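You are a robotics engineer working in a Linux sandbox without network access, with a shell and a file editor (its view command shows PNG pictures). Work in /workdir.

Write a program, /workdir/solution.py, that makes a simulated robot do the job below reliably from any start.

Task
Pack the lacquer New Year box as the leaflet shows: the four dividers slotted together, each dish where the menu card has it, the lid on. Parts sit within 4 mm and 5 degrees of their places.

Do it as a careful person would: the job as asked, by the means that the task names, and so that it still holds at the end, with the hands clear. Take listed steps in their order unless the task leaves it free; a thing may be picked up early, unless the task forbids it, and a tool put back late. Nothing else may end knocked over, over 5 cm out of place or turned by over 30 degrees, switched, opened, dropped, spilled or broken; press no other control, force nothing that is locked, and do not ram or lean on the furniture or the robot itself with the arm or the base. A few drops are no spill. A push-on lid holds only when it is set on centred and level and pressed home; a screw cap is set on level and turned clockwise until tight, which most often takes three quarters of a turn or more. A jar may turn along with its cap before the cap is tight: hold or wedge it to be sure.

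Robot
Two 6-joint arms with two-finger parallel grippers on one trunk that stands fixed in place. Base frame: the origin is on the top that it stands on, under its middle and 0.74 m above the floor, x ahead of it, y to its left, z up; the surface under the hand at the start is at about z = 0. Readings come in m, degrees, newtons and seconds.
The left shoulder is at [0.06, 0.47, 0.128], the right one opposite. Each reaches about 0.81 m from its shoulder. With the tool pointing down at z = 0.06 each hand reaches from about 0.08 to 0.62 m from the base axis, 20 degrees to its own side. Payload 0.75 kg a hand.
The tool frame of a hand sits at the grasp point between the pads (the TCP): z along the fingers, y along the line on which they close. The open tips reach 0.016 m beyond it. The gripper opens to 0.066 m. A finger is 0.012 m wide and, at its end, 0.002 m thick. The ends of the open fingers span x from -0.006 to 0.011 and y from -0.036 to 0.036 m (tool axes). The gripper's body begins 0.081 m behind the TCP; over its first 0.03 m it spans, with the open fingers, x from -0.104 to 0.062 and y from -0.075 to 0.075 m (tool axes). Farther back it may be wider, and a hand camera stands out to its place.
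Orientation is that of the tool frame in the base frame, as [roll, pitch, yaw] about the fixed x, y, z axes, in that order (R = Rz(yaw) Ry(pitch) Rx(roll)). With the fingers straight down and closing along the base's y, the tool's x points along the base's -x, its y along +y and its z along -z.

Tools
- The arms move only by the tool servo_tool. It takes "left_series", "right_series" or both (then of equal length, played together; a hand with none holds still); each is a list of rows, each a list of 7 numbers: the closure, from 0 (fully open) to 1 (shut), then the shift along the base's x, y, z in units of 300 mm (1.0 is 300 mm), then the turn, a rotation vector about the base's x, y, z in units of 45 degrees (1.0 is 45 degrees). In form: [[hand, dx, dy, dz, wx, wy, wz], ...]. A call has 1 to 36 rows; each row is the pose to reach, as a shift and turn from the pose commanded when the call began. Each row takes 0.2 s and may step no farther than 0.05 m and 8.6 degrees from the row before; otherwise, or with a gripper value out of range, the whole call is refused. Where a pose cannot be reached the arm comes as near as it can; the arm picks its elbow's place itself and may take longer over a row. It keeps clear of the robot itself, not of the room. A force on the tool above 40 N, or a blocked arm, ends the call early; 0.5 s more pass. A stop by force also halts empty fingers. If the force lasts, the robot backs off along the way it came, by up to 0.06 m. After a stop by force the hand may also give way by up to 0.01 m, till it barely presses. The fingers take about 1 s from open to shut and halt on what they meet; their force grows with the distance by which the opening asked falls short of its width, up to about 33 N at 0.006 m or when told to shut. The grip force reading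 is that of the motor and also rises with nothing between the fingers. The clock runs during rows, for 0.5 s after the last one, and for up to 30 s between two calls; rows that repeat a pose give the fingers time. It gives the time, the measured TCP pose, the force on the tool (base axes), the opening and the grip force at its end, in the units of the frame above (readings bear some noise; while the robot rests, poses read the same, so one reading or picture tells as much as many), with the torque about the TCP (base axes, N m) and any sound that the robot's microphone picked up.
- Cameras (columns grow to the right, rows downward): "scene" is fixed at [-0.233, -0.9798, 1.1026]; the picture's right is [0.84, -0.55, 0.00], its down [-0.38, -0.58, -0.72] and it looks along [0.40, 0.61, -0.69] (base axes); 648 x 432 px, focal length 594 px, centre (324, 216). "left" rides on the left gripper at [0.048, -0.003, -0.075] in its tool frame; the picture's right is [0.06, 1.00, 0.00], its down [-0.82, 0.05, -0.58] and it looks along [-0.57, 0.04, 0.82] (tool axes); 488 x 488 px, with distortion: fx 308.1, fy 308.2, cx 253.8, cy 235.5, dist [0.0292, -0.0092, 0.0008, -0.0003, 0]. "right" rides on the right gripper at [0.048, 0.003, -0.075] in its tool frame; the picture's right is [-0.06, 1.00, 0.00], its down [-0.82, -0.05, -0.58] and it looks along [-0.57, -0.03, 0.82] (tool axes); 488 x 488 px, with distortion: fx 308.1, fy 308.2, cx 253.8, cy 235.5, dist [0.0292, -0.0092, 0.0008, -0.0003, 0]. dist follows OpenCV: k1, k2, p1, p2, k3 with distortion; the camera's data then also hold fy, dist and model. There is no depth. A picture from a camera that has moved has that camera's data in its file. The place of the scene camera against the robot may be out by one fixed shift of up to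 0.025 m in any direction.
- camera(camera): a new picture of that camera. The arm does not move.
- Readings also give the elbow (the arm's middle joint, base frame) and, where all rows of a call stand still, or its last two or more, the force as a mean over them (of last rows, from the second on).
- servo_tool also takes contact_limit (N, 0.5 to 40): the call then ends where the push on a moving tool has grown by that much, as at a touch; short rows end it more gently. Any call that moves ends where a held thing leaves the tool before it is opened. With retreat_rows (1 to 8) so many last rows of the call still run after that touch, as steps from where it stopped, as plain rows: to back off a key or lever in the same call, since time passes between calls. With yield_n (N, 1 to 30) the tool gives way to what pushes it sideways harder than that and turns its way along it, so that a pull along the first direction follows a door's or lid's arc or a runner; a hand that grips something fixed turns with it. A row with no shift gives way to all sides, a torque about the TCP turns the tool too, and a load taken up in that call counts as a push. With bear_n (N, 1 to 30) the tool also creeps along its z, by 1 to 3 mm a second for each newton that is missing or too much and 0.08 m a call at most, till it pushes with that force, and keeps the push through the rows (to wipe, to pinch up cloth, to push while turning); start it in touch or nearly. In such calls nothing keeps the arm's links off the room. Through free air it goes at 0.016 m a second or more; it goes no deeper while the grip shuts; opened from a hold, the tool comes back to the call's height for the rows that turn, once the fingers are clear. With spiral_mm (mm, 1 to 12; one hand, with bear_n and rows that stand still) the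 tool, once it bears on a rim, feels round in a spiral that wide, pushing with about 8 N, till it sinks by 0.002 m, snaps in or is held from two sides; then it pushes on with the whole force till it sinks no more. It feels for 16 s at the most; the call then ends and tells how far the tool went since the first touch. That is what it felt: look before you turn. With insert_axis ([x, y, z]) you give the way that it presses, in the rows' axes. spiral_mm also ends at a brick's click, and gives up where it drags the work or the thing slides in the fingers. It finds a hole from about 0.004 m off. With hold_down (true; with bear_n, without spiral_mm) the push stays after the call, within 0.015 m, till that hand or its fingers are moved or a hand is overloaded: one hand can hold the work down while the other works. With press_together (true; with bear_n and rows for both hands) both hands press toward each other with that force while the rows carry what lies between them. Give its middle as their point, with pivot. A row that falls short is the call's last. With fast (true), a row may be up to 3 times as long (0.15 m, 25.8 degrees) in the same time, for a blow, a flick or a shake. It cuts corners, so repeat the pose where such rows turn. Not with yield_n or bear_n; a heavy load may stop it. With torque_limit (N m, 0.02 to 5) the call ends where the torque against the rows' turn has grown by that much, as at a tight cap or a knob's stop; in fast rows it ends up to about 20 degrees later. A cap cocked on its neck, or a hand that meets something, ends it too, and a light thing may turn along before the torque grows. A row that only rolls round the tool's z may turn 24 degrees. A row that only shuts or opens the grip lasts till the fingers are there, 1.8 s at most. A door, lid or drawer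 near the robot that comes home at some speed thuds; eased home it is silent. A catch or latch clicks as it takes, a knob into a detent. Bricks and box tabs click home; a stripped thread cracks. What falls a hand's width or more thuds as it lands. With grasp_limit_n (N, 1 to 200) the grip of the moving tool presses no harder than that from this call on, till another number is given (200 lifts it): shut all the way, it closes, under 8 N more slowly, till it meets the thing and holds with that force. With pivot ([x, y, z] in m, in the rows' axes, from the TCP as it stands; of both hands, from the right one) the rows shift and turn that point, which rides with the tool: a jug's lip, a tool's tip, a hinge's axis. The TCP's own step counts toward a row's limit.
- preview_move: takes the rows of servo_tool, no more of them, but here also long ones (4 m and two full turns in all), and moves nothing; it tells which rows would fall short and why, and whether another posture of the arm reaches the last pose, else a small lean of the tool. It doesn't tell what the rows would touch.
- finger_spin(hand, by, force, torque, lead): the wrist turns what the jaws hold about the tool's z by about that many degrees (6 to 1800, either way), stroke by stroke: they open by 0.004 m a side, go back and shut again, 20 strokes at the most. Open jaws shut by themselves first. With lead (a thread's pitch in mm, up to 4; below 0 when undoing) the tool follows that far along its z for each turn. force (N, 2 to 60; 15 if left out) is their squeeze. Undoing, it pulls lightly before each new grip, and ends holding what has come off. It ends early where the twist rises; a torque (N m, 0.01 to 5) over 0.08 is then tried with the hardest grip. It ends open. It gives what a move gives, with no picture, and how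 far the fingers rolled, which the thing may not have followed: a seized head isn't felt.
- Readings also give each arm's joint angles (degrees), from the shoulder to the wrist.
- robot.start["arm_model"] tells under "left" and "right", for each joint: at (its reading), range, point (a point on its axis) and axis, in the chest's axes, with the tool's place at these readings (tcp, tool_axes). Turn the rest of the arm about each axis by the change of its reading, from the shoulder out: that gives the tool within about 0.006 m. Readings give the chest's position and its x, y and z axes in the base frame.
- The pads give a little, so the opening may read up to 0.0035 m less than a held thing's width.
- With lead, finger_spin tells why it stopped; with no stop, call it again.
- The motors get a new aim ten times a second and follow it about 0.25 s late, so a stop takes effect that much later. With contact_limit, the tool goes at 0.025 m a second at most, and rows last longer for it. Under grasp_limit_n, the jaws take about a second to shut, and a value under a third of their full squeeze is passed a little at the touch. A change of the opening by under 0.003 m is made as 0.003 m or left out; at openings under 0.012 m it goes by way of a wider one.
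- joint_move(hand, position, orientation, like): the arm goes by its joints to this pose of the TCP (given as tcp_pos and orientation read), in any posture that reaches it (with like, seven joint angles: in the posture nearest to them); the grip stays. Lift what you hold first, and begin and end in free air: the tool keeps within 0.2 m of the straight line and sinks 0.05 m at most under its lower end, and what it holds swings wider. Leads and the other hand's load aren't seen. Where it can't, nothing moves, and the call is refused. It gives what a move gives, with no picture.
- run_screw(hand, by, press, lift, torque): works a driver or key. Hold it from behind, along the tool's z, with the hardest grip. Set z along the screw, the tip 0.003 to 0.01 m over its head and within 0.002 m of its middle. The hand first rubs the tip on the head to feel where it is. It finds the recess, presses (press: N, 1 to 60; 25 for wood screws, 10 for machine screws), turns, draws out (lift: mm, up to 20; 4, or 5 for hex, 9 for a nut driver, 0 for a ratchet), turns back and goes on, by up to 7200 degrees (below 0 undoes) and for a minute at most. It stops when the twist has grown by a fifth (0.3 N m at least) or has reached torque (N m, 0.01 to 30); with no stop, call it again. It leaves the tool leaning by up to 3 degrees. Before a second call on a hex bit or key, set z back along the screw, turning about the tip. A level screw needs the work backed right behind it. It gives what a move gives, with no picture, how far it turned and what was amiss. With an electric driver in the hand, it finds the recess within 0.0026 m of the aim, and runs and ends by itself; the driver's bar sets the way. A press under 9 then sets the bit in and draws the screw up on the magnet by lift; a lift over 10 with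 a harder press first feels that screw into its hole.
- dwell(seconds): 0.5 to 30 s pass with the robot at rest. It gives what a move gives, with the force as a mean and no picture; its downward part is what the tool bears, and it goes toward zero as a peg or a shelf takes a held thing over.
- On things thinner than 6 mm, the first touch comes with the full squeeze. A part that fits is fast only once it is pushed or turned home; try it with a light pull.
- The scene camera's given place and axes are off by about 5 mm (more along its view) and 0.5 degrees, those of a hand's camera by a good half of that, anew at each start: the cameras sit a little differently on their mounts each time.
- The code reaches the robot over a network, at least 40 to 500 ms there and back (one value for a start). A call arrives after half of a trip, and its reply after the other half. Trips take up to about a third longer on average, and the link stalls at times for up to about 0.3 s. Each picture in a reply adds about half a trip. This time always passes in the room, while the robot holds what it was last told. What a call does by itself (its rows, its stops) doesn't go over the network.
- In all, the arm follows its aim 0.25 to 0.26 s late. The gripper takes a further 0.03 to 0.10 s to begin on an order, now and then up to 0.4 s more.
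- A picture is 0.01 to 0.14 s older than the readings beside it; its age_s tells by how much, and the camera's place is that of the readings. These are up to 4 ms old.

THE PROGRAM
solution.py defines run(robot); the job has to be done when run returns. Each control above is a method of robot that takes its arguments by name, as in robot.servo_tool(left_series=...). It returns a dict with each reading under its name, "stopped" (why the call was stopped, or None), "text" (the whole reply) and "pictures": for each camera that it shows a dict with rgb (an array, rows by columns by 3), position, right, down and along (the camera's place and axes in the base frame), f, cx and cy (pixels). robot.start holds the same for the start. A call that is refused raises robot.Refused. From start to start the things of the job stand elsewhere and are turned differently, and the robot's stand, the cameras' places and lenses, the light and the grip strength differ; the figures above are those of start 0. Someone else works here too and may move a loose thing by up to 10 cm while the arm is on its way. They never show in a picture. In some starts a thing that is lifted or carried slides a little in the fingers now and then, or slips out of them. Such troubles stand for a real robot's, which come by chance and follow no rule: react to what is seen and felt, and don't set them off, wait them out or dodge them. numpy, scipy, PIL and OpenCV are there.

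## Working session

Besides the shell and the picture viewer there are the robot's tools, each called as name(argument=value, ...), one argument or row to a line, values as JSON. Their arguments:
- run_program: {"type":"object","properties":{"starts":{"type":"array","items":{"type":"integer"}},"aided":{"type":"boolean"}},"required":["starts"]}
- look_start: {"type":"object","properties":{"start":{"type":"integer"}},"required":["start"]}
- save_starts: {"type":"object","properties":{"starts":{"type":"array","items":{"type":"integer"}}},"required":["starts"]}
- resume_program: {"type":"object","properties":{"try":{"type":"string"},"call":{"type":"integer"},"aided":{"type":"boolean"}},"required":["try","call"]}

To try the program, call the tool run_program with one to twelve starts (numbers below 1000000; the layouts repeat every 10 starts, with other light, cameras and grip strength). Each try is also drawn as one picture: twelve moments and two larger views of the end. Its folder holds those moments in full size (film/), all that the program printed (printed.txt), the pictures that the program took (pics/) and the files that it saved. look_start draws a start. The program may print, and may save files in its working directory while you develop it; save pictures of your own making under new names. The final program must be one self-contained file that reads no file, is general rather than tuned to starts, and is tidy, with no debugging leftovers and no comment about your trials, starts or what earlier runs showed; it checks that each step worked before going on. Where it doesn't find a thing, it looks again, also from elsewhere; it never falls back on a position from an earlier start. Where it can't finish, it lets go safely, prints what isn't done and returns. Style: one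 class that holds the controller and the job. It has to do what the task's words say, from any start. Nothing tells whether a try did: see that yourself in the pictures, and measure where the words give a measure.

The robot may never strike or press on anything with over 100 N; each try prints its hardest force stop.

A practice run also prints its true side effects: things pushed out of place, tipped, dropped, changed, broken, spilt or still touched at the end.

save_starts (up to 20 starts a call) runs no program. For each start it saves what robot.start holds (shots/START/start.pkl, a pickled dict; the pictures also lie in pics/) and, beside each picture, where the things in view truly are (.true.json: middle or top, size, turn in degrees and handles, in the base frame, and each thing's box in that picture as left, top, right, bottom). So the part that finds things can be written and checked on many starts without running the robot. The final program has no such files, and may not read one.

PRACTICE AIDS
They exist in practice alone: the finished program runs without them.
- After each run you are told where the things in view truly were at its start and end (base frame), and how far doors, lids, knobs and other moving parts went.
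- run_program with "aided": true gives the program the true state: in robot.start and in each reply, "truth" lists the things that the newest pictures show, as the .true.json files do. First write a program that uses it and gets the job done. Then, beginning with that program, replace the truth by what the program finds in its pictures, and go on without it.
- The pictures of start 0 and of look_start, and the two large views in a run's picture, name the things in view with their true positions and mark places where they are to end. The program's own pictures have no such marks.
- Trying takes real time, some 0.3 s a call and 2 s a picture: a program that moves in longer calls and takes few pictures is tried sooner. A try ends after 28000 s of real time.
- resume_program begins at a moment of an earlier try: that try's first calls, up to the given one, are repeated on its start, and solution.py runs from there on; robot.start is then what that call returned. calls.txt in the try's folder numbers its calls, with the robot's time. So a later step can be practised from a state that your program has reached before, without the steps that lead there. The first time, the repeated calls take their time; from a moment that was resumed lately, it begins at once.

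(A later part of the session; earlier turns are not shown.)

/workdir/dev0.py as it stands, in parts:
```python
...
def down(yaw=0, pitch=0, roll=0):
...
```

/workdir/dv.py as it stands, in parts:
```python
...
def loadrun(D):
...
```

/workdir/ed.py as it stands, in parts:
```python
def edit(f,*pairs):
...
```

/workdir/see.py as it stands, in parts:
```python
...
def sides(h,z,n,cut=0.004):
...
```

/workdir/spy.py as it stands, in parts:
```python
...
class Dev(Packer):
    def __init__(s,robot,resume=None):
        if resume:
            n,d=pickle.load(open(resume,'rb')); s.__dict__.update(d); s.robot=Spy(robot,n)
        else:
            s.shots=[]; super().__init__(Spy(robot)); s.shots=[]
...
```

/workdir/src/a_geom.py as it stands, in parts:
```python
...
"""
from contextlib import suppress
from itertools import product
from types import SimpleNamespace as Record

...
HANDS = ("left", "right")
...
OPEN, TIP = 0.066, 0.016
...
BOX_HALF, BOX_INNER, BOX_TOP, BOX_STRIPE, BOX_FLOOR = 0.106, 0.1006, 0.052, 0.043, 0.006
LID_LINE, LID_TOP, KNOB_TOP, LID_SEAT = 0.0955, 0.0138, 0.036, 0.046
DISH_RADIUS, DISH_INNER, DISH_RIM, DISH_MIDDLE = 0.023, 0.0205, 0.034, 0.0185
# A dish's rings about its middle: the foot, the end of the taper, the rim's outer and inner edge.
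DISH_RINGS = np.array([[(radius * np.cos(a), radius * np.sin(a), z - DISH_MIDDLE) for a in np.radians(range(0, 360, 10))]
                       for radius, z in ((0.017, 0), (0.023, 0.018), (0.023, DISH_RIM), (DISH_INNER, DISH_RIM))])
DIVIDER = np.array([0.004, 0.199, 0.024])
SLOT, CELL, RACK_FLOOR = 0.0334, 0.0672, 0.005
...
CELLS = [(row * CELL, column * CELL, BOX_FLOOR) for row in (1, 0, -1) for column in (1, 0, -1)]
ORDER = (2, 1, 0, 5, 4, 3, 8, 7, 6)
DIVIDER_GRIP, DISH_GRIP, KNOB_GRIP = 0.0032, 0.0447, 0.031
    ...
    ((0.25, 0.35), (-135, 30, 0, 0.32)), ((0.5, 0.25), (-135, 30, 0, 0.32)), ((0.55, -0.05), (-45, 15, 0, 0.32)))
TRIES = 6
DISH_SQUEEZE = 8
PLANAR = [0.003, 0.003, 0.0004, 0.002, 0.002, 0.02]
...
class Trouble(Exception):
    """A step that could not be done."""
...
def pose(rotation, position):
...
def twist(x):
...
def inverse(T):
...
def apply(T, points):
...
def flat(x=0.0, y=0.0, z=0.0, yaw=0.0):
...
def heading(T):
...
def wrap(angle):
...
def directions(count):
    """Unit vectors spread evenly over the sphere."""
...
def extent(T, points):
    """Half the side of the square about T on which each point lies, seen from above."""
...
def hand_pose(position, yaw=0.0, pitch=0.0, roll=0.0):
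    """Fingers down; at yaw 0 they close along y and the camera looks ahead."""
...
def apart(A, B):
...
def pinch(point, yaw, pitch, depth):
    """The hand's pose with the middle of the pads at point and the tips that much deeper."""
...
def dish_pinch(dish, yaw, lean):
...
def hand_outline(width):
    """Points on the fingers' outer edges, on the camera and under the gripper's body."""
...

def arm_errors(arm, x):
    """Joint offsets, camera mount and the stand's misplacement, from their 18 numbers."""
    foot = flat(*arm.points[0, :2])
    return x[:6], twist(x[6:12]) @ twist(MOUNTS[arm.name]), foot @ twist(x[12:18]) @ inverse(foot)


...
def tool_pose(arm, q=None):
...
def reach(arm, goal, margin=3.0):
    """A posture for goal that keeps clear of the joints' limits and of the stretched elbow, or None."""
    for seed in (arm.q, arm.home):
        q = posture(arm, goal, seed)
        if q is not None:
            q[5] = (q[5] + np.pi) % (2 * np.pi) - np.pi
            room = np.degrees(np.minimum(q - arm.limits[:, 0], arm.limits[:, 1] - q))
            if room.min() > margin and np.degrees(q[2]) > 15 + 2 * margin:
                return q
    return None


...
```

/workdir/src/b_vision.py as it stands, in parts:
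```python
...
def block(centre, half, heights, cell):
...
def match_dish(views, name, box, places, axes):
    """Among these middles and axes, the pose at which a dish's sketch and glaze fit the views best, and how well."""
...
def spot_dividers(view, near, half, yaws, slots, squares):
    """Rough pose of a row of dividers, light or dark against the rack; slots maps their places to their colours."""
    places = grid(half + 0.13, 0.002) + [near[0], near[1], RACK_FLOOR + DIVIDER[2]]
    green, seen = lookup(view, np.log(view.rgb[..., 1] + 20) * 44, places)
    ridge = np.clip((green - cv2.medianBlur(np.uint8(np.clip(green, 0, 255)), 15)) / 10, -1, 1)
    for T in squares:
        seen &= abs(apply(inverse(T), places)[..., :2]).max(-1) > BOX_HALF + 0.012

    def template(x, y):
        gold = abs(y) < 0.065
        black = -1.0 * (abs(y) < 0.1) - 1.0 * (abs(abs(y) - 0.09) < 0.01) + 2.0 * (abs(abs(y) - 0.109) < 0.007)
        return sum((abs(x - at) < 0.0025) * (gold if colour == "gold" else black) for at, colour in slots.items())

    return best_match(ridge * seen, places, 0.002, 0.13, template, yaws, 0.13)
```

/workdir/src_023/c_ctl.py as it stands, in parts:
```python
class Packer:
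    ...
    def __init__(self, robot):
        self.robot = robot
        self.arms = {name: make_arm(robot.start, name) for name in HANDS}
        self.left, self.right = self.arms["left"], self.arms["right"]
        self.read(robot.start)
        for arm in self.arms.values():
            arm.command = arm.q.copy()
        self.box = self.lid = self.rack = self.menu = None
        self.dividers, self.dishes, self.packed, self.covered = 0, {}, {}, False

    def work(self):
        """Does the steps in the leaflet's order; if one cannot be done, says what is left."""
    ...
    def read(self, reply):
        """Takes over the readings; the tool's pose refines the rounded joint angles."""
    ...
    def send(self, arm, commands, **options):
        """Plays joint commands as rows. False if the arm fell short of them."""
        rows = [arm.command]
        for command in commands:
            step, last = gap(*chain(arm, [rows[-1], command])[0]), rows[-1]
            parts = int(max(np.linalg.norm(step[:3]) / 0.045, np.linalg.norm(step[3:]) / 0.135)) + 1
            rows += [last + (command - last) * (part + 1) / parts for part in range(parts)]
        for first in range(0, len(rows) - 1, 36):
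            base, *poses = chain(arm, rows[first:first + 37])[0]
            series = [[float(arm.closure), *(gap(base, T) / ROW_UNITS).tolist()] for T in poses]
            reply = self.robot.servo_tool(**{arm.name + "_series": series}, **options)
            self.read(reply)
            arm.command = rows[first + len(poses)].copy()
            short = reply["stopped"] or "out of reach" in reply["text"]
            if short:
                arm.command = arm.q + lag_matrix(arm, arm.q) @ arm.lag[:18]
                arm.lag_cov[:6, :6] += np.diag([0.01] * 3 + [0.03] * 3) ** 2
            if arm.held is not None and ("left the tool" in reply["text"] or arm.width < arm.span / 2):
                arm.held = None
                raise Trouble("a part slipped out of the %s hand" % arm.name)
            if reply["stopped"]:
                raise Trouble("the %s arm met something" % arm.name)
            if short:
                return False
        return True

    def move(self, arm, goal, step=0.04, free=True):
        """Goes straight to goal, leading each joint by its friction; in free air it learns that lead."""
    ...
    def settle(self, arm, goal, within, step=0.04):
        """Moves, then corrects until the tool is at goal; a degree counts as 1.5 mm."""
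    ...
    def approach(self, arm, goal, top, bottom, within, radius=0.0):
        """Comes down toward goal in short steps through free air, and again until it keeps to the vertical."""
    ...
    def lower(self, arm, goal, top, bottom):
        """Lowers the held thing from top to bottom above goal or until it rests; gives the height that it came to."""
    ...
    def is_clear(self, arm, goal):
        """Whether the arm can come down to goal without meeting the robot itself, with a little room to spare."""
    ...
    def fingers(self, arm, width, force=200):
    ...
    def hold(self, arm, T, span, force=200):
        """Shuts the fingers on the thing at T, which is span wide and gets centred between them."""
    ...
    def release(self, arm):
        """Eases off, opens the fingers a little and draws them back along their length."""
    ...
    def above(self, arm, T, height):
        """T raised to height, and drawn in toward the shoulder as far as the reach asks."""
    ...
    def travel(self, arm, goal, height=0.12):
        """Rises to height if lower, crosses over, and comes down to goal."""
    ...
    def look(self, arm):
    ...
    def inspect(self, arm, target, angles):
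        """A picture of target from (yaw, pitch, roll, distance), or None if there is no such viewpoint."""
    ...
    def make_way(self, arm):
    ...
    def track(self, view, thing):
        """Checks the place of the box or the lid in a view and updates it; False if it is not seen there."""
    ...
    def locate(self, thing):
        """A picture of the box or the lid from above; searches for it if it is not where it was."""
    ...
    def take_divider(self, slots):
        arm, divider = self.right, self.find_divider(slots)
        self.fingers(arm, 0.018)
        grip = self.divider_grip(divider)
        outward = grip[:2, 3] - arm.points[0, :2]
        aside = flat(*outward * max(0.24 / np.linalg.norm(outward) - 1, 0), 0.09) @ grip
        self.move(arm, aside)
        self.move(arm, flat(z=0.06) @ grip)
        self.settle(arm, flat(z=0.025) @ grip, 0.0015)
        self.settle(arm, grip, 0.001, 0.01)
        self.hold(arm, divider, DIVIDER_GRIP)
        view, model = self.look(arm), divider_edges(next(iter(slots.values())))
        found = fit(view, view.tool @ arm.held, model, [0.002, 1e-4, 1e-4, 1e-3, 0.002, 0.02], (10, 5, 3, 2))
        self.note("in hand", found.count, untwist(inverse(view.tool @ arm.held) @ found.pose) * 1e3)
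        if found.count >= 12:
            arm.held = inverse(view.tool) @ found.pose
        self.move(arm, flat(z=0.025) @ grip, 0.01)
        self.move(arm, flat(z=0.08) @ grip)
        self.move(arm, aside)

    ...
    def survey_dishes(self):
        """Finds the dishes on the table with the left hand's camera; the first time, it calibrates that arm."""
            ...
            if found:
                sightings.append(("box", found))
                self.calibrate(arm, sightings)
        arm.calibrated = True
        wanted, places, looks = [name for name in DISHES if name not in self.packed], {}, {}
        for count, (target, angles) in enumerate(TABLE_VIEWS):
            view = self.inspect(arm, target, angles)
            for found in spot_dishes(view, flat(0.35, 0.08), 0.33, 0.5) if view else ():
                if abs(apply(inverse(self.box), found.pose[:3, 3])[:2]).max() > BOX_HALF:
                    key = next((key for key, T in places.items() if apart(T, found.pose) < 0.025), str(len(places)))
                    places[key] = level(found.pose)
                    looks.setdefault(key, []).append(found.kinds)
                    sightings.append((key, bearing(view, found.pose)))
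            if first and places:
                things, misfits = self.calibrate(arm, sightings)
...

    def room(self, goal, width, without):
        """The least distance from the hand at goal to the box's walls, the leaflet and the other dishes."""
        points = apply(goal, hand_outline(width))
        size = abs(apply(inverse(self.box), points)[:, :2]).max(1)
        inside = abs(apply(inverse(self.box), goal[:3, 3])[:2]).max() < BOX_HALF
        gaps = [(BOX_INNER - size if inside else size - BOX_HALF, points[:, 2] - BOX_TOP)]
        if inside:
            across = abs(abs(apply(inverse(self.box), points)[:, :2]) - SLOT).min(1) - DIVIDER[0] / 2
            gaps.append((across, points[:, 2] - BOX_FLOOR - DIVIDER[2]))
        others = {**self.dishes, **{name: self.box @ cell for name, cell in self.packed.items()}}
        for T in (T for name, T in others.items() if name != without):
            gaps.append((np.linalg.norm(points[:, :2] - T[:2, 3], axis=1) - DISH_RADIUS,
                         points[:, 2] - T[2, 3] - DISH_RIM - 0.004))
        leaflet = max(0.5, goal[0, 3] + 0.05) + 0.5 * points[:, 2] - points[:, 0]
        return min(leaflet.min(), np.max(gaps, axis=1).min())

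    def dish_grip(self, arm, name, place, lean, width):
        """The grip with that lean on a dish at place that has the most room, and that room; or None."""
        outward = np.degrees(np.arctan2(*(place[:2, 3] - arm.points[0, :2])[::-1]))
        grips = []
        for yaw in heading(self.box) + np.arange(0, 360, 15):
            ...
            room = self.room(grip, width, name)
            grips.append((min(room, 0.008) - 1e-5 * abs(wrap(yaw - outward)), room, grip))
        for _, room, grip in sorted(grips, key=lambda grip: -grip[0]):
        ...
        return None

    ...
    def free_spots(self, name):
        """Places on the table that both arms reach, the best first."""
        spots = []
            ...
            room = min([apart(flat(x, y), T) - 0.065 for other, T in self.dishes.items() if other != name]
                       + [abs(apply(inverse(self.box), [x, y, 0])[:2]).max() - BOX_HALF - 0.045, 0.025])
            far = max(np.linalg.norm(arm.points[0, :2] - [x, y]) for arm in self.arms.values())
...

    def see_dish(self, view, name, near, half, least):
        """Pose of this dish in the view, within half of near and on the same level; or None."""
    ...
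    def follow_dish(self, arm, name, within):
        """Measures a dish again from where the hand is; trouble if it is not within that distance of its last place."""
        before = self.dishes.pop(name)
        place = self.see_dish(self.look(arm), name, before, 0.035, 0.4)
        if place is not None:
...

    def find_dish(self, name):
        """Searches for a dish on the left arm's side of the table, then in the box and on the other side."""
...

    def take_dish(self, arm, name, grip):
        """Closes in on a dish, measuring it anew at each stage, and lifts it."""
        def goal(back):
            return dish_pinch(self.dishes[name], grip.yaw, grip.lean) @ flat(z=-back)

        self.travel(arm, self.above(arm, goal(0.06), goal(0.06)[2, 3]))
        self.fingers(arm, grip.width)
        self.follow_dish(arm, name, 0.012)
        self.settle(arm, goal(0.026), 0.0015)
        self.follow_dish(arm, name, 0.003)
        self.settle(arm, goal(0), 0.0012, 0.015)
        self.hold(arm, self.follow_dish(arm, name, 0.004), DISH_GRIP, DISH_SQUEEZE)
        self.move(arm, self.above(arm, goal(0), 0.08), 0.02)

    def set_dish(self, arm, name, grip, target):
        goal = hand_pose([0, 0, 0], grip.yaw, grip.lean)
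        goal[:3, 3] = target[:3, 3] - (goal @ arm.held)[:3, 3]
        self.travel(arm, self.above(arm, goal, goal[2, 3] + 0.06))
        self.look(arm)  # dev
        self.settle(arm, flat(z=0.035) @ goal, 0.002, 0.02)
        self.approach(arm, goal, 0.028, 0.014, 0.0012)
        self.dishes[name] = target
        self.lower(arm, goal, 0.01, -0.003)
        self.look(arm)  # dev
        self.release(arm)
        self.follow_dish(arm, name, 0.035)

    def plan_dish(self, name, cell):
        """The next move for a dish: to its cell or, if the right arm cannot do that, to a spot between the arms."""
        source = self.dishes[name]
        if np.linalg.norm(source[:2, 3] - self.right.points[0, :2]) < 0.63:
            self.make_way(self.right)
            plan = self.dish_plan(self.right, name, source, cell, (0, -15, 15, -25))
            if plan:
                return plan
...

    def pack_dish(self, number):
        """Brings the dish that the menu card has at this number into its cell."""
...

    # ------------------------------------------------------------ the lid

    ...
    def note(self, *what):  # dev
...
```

```bash
cd /workdir; python3 - <<'P'
from ed import edit
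import re
edit('a_geom.py',
"from contextlib import suppress\nfrom itertools import product\n","from collections import Counter\nfrom contextlib import suppress\nfrom itertools import islice, product\n",
"TRIES = 6\n","""# Views round one place: yaw, counted from the arm's own direction, and pitch.
ROUND_VIEWS = ((0, 20), (100, 5), (30, -10), (-100, 5), (-50, 25), (150, 10), (-150, 10), (60, 20))
SEARCH_PLACES = [np.array([x, y]) for x in (0.17, 0.39, 0.55) for y in (-0.33, -0.11, 0.11, 0.33)]
TRIES = 6
""",
'''keeps clear of the joints' limits and of the stretched elbow, or None."""''','''keeps clear of the joints' limits and of a stretched elbow or wrist, or None."""''',
"np.degrees(q[2]) > 15 + 2 * margin:","np.degrees(q[[2, 4]]).min() > 15 + 2 * margin:")
edit('b_vision.py',"abs(apply(inverse(T), places)[..., :2]).max(-1) > BOX_HALF","extent(T, places) > BOX_HALF")
edit('c_ctl.py',
"""        self.dividers, self.dishes, self.packed, self.covered = 0, {}, {}, False
""","""        self.dividers, self.dishes, self.packed, self.covered = 0, {}, {}, False
        self.shifts, self.missed = Counter(), flat(0.3, 0.1)
""",
"""                arm.held = None
                raise Trouble("a part slipped""","""                arm.held, self.missed = None, tool_pose(arm)
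                raise Trouble("a part slipped""",
"if abs(apply(inverse(self.box), found.pose[:3, 3])[:2]).max() > BOX_HALF:","if extent(self.box, found.pose[:3, 3]) > BOX_HALF:",
"[abs(apply(inverse(self.box), [x, y, 0])[:2]).max() - BOX_HALF","[extent(self.box, [x, y, 0]) - BOX_HALF",
'''        """The least distance from the hand at goal to the box's walls, the leaflet and the other dishes."""
        points = apply(goal, hand_outline(width))
        size = abs(apply(inverse(self.box), points)[:, :2]).max(1)
        inside = abs(apply(inverse(self.box), goal[:3, 3])[:2]).max() < BOX_HALF
        gaps = [(BOX_INNER - size if inside else size - BOX_HALF, points[:, 2] - BOX_TOP)]
        if inside:
            across = abs(abs(apply(inverse(self.box), points)[:, :2]) - SLOT).min(1) - DIVIDER[0] / 2
            gaps.append((across, points[:, 2] - BOX_FLOOR - DIVIDER[2]))
        others = {**self.dishes, **{name: self.box @ cell for name, cell in self.packed.items()}}
        for T in (T for name, T in others.items() if name != without):
            gaps.append((np.linalg.norm(points[:, :2] - T[:2, 3], axis=1) - DISH_RADIUS,
                         points[:, 2] - T[2, 3] - DISH_RIM - 0.004))
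        leaflet = max(0.5, goal[0, 3] + 0.05) + 0.5 * points[:, 2] - points[:, 0]
        return min(leaflet.min(), np.max(gaps, axis=1).min())
''','''        """The least distance from the hand at goal to the table, the box, the leaflet and the other dishes."""
        points = apply(goal, hand_outline(width))
        size, z = extent(self.box, points), points[:, 2]
        across = abs(abs(apply(inverse(self.box), points)[:, :2]) - SLOT).min(1) - DIVIDER[0] / 2
        gaps = [(np.maximum(BOX_INNER - size, size - BOX_HALF), z - BOX_TOP), (size - BOX_HALF, z - BOX_FLOOR),
                (np.maximum(across, size - BOX_INNER), z - BOX_FLOOR - DIVIDER[2])]
        for T in self.other_dishes(without):
            gaps.append((np.linalg.norm(points[:, :2] - T[:2, 3], axis=1) - DISH_RADIUS, z - T[2, 3] - DISH_RIM - 0.004))
        leaflet = max(0.5, goal[0, 3] + 0.05) + 0.5 * z - points[:, 0]
        table = z - 0.1 * np.linalg.norm(points - goal[:3, 3], axis=1)
        return min(leaflet.min(), table.min(), np.max(gaps, axis=1).min())
''',
'''    def room(self, goal''','''    def other_dishes(self, name):
        places = {**self.dishes, **{other: self.box @ cell for other, cell in self.packed.items()}}
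        return [T for other, T in places.items() if other != name]

    def room(self, goal''',
'''        before = self.dishes.pop(name)
''','''        before = self.missed = self.dishes.pop(name)
''')
s=open('src/c_ctl.py').read()
a=s.index('    def find_dish(self'); b=s.index('    def take_dish(self')
s=s[:a]+s[b:]
a=s.index('    def take_dish(self'); b=s.index('    def plan_dish(self')
s=s[:a]+'''    def take_dish(self, arm, name, grip):
        """Closes in on a dish, measuring it anew at each stage, and grips it; gives the place where it stood."""
        def goal(back):
            return dish_pinch(self.dishes[name], grip.yaw, grip.lean) @ flat(z=-back)

        self.travel(arm, self.above(arm, goal(0.06), goal(0.06)[2, 3]))
        self.fingers(arm, grip.width)
        self.follow_dish(arm, name, 0.012)
        self.settle(arm, goal(0.026), 0.0015)
        self.follow_dish(arm, name, 0.003)
        self.settle(arm, goal(0), 0.0012, 0.015)
        self.hold(arm, self.follow_dish(arm, name, 0.004), DISH_GRIP, DISH_SQUEEZE)
        return self.dishes.pop(name)

    def set_dish(self, arm, name, grip, target):
        """Carries the held dish to target, or just lifts it across if that is close by, and sets it down."""
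        goal = hand_pose([0, 0, 0], grip.yaw, grip.lean)
        goal[:3, 3] = target[:3, 3] - (goal @ arm.held)[:3, 3]
        if apart(tool_pose(arm) @ arm.held, target) > 0.018:
            self.move(arm, self.above(arm, tool_pose(arm), 0.08), 0.02)
            self.travel(arm, self.above(arm, goal, goal[2, 3] + 0.06))
            self.look(arm)  # dev
            self.settle(arm, flat(z=0.035) @ goal, 0.002, 0.02)
            self.approach(arm, goal, 0.028, 0.014, 0.0012)
        else:
            self.move(arm, flat(z=0.012) @ tool_pose(arm), 0.01)
            self.approach(arm, goal, 0.016, 0.007, 0.0008)
        self.dishes[name] = target
        self.lower(arm, goal, min(tool_pose(arm)[2, 3] - goal[2, 3] - 0.004, 0.01), -0.003)
        self.look(arm)  # dev
        self.release(arm)
        self.follow_dish(arm, name, 0.035)

'''+s[b:]
a=s.index('    def pack_dish(self'); b=s.index('    # ------------------------------------------------------------ the lid')
s=s[:a]+'''    def in_cell(self, name, place, cell, slack=0.0):
        """Whether a dish is close enough to the middle of its cell; each try to centre it loosens that a little."""
        return apart(place, self.box @ cell) < min(0.002 + slack + 0.0004 * self.shifts[name], 0.0033)

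    def pack_dish(self, number):
        """Brings the dish that the menu card has at this number into its cell."""
        name, cell = self.menu[number], flat(*CELLS[number])
        for _ in range(7):
            if name not in self.dishes:
                self.find_dish(name)
            source = self.dishes[name]
            if self.in_cell(name, source, cell):
                del self.dishes[name]
                self.packed[name] = cell
                return
            close = apart(source, self.box @ cell) < 0.015
            self.shifts[name] += close
            plan = self.plan_dish(name, self.box @ cell)
            self.note("plan", name, plan.arm.name, self.dishes[name][:2, 3], plan.target[:2, 3], plan.take.lean, *[(round(g.yaw), round(float(g.room) * 1e3, 1)) for g in (plan.take, plan.put)])
            place = self.take_dish(plan.arm, name, plan.take)
            if close and plan.target[2, 3] > 0:
                plan.put, plan.target = plan.take, flat(*(place - source)[:2, 3]) @ plan.target
            self.set_dish(plan.arm, name, plan.put, plan.target)
            if plan.target[2, 3] > 0:
                place = self.see_dish(self.locate("box"), name, self.dishes[name], 0.01, 0.65)
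                if place is not None:
                    self.dishes[name] = place
        raise Trouble("the %s dish is not in its cell" % name)

    def check_dishes(self):
        """Looks over the full box, and sets right any dish that has shifted."""
        for number in ORDER:
            if self.menu[number] not in self.packed:
                self.pack_dish(number)
        unseen, self.packed = self.packed, {}
        for yaw in (0, 90, 45, 135, -45):
            view = unseen and self.inspect(self.right, self.box[:2, 3], (heading(self.box) + yaw, 15, 0, 0.25))
            for name, cell in list(unseen.items()) if view and self.track(view, "box") else ():
                place = self.see_dish(view, name, self.box @ cell, 0.02, 0.6)
                if place is not None and self.in_cell(name, place, unseen.pop(name), 0.0007):
                    self.packed[name] = cell
                elif place is not None:
                    self.dishes[name] = place
        self.missed = self.box
        if len(self.packed) < len(CELLS):
            raise Trouble("a dish has shifted in its cell")

    # ------------------------------------------------------------ a dish that has gone astray

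    def nearest_arm(self, place):
        return min(self.arms.values(), key=lambda arm: np.linalg.norm(place[:2] - arm.points[0, :2]))

    def look_round(self, place, distance):
        """Pictures of a place from as many as four sides."""
        arm = self.nearest_arm(place)
        self.make_way(arm)
        views = (self.inspect(arm, place, (outward(arm, place) + yaw, pitch, 0, distance)) for yaw, pitch in ROUND_VIEWS)
        return list(islice(filter(None, views), 4))

    def likely_places(self, name):
        """Yields places where the middle of a dish may be, looking ever farther from where it went missing."""
        if name in self.dishes:
            yield apply(self.dishes.pop(name), [0, 0, DISH_MIDDLE])
        missed = self.missed[:2, 3]
        for place in [missed] + sorted(SEARCH_PLACES, key=lambda place: np.linalg.norm(place - missed)):
            views, matches = self.look_round(place, 0.27), []
            for centre in block(place, 0.08, [0], 0.08):
                top = 0.075 if extent(self.box, centre) < BOX_HALF + 0.04 else 0.026
                middles = block(centre, 0.04, np.arange(0.019, top, 0.003), 0.0025)
                for T in self.other_dishes(name):
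                    middles = middles[np.linalg.norm(middles - apply(T, [0, 0, DISH_MIDDLE]), axis=1) > 0.034]
                if len(middles):
                    matches.append(match_dish(views, name, self.box, middles, directions(70)))
            for match in sorted(matches, key=lambda match: -match.score)[:2]:
                self.note("likely", name, place, match.score, match.pose[:3, 3])
                if match.score > 0.45:
                    yield match.pose[:3, 3]

    def examine(self, name, near):
        """Looks at a dish from close by. If it stands properly its place is noted; else gives its pose, or None."""
        views = self.look_round(near, 0.2)
        floor = flat(*near[:2], BOX_FLOOR * (extent(self.box, near) < BOX_HALF))
        places = [T for T in (self.see_dish(view, name, floor, 0.02, 0.68) for view in views) if T is not None]
        if 2 * len(places) > len(views):
            self.dishes[name] = places[0]
            return None
        heights = np.arange(max(near[2] - 0.014, 0.016), near[2] + 0.014, 0.002)
        rough = match_dish(views, name, self.box, block(near, 0.014, heights, 0.002), directions(150)).pose
        middles, axes = block(rough[:2, 3], 0.003, rough[2, 3] + np.linspace(-0.003, 0.003, 13), 0.0005), directions(2500)
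        match = match_dish(views, name, self.box, middles, axes[axes @ rough[:3, 2] > 0.965])
        self.note("examine", name, len(views), match.score, match.pose[:3, 3] * 1e3, match.pose[:3, 2])
        return match.pose if match.score > 0.68 else None

    def find_dish(self, name):
        """Searches for a dish until it stands where it can be taken; one that has tipped over is stood up."""
        self.survey_dishes()
        for _ in range(6):
            for near in self.likely_places(name):
                dish = self.examine(name, near)
                if name in self.dishes:
                    return
                if dish is not None:
                    self.stand_up(name, dish)
                    break
            else:
                raise Trouble("the %s dish was not found" % name)
        raise Trouble("the %s dish could not be stood up" % name)

    def tipped_grip(self, arm, name, dish):
        """A grip across a tipped dish: a deep one with room, from which the hand can turn it far toward upright."""
        grips = []
        for spin, turn in product(range(0, 360, 15), range(-180, 180, 10)):
            middle = dish @ flat(z=DISH_WAIST, yaw=spin) @ twist([0, 0, 0, 0, np.radians(180 + turn), 0])
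            if middle[2, 2] < -0.62 and abs(middle[2, 1]) < 0.45:
                tilt = max(abs(turn - np.clip(turn, -45, 35)), 15)
                for depth, width in product((0.008, 0.001, -0.005, -0.009), (0.064, 0.053)):
                    goal = middle @ flat(-0.004, 0, depth - TIP)
                    room = min(self.room(goal, width, name), 0.006)
                    cost = tilt / 60 - 60 * depth - 150 * room - 20 * width + 0.5 * middle[2, 2] + abs(middle[2, 1])
                    if room > 0.0005:
                        grips.append(Record(cost=cost, goal=goal, middle=middle, turn=turn, depth=depth, width=width,
                                            room=room))
        for grip in sorted(grips, key=lambda grip: grip.cost):
            if reach(arm, flat(z=0.04) @ grip.goal) is not None and self.is_clear(arm, grip.goal):
                return grip
        return None

    def upright_goal(self, arm, name, grip):
        """Where to put a dish that is held by this grip, turned as far toward upright as the hand can lean."""
        spots = self.free_spots(name)
        for lean in sorted(range(-55, 45, 5), key=lambda lean: max(abs(lean - grip.turn), 15) + 0.01 * abs(lean)):
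            height = DISH_WAIST * np.cos(np.radians(lean - grip.turn))
            height -= apply(twist([0, 0, 0, 0, np.radians(lean - grip.turn), 0]), DISH_RINGS)[..., 2].min()
            for spot, yaw in product(spots, (0, 30, -30, 60, -60, 90, -90, 120, -120, 150, -150)):
                goal = pinch([*spot[:2, 3], height], outward(arm, spot[:2, 3]) + yaw, lean, grip.depth)
                if (self.room(goal, 0.056, name) > 0.003 and reach(arm, flat(z=0.06) @ goal) is not None
                        and self.is_clear(arm, goal)):
                    self.note("upright goal", lean, yaw, "tilt", lean - grip.turn, spot[:2, 3])
                    return goal, spot
        raise Trouble("there is no room to stand the %s dish up" % name)

    def stand_up(self, name, dish):
        """Takes a tipped dish, turns it toward upright and puts it on a free spot of the table."""
        first = self.nearest_arm(dish[:3, 3])
        for arm in sorted(self.arms.values(), key=lambda arm: arm is not first):
            self.make_way(arm)
            grip = self.tipped_grip(arm, name, dish)
            if grip:
                break
        else:
            raise Trouble("there is no room to grip the tipped %s dish" % name)
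        self.note("tipped grip", arm.name, grip.turn, grip.depth, grip.width, grip.room, grip.middle[2, :3])
        goal, spot = self.upright_goal(arm, name, grip)
        up = np.array([0, 0, 1]) - grip.goal[2, 1] * grip.goal[:3, 1]
        self.missed = dish
        self.travel(arm, self.above(arm, flat(*0.05 * up) @ grip.goal, grip.goal[2, 3] + 0.07))
        self.fingers(arm, grip.width)
        self.settle(arm, flat(*0.03 * up) @ grip.goal, 0.001)
        self.look(arm)  # dev
        self.settle(arm, grip.goal, 0.0012, 0.01)
        self.look(arm)  # dev
        self.hold(arm, grip.middle, 0.0435, 2 * DISH_SQUEEZE)
        self.move(arm, flat(*0.03 * up) @ grip.goal, 0.015)
        self.look(arm)  # dev
        self.travel(arm, self.above(arm, hand_pose(goal[:3, 3], heading(goal)), 0.12))
        self.move(arm, flat(z=0.06) @ goal)
        self.settle(arm, flat(z=0.018) @ goal, 0.003, 0.02)
        self.dishes[name] = self.missed = spot
        self.lower(arm, goal, 0.012, -0.004)
        self.look(arm)  # dev
        self.release(arm)

'''+s[b:]
s=s.replace('''        outward = np.degrees(np.arctan2(*(place[:2, 3] - arm.points[0, :2])[::-1]))
        grips = []''','''        grips = []''').replace("abs(wrap(yaw - outward))","abs(wrap(yaw - outward(arm, place[:2, 3])))")
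s=s.replace('''        outward = grip[:2, 3] - arm.points[0, :2]
        aside = flat(*outward * max(0.24 / np.linalg.norm(outward) - 1, 0), 0.09) @ grip''','''        away = grip[:2, 3] - arm.points[0, :2]
        aside = flat(*away * max(0.24 / np.linalg.norm(away) - 1, 0), 0.09) @ grip''')
open('src/c_ctl.py','w').write(s)
edit('a_geom.py','''def arm_errors(''','''def outward(arm, place):
    """The yaw of the direction from the arm's shoulder to place."""
    return np.degrees(np.arctan2(place[1] - arm.points[0, 1], place[0] - arm.points[0, 0]))


def arm_errors(''',
"DISH_RADIUS, DISH_INNER, DISH_RIM, DISH_MIDDLE = 0.023, 0.0205, 0.034, 0.0185\n","DISH_RADIUS, DISH_INNER, DISH_RIM, DISH_MIDDLE, DISH_WAIST = 0.023, 0.0205, 0.034, 0.0185, 0.0075\n")
s=open('spy.py').read()
s=s.replace("s.__dict__.update(d); s.robot","s.shifts,s.missed=Counter(),flat(.3,.1); s.__dict__.update(d); s.robot")
open('spy.py','w').write(s)
P
sh build.sh; python3 - <<'P'
from dv import *
# smallest wrist pitch seen in earlier runs
for s in (51,55,58,59):
    L=loadrun('runs/021_start%d'%s); print(s,[min(o[h+'_joint angles'][5] for n,k,kw,o in L['log'] if h+'_joint angles' in o) for h in HANDS])
P
sh res.sh 021_start54/ck_9.pkl 'main.DISH_SQUEEZE=20
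s.attempt(s.pack_dish,5)'
```

```text
51 [51.0, 27.9]
55 [40.8, 19.5]
58 [56.8, 13.2]
59 [44.6, 24.0]
```

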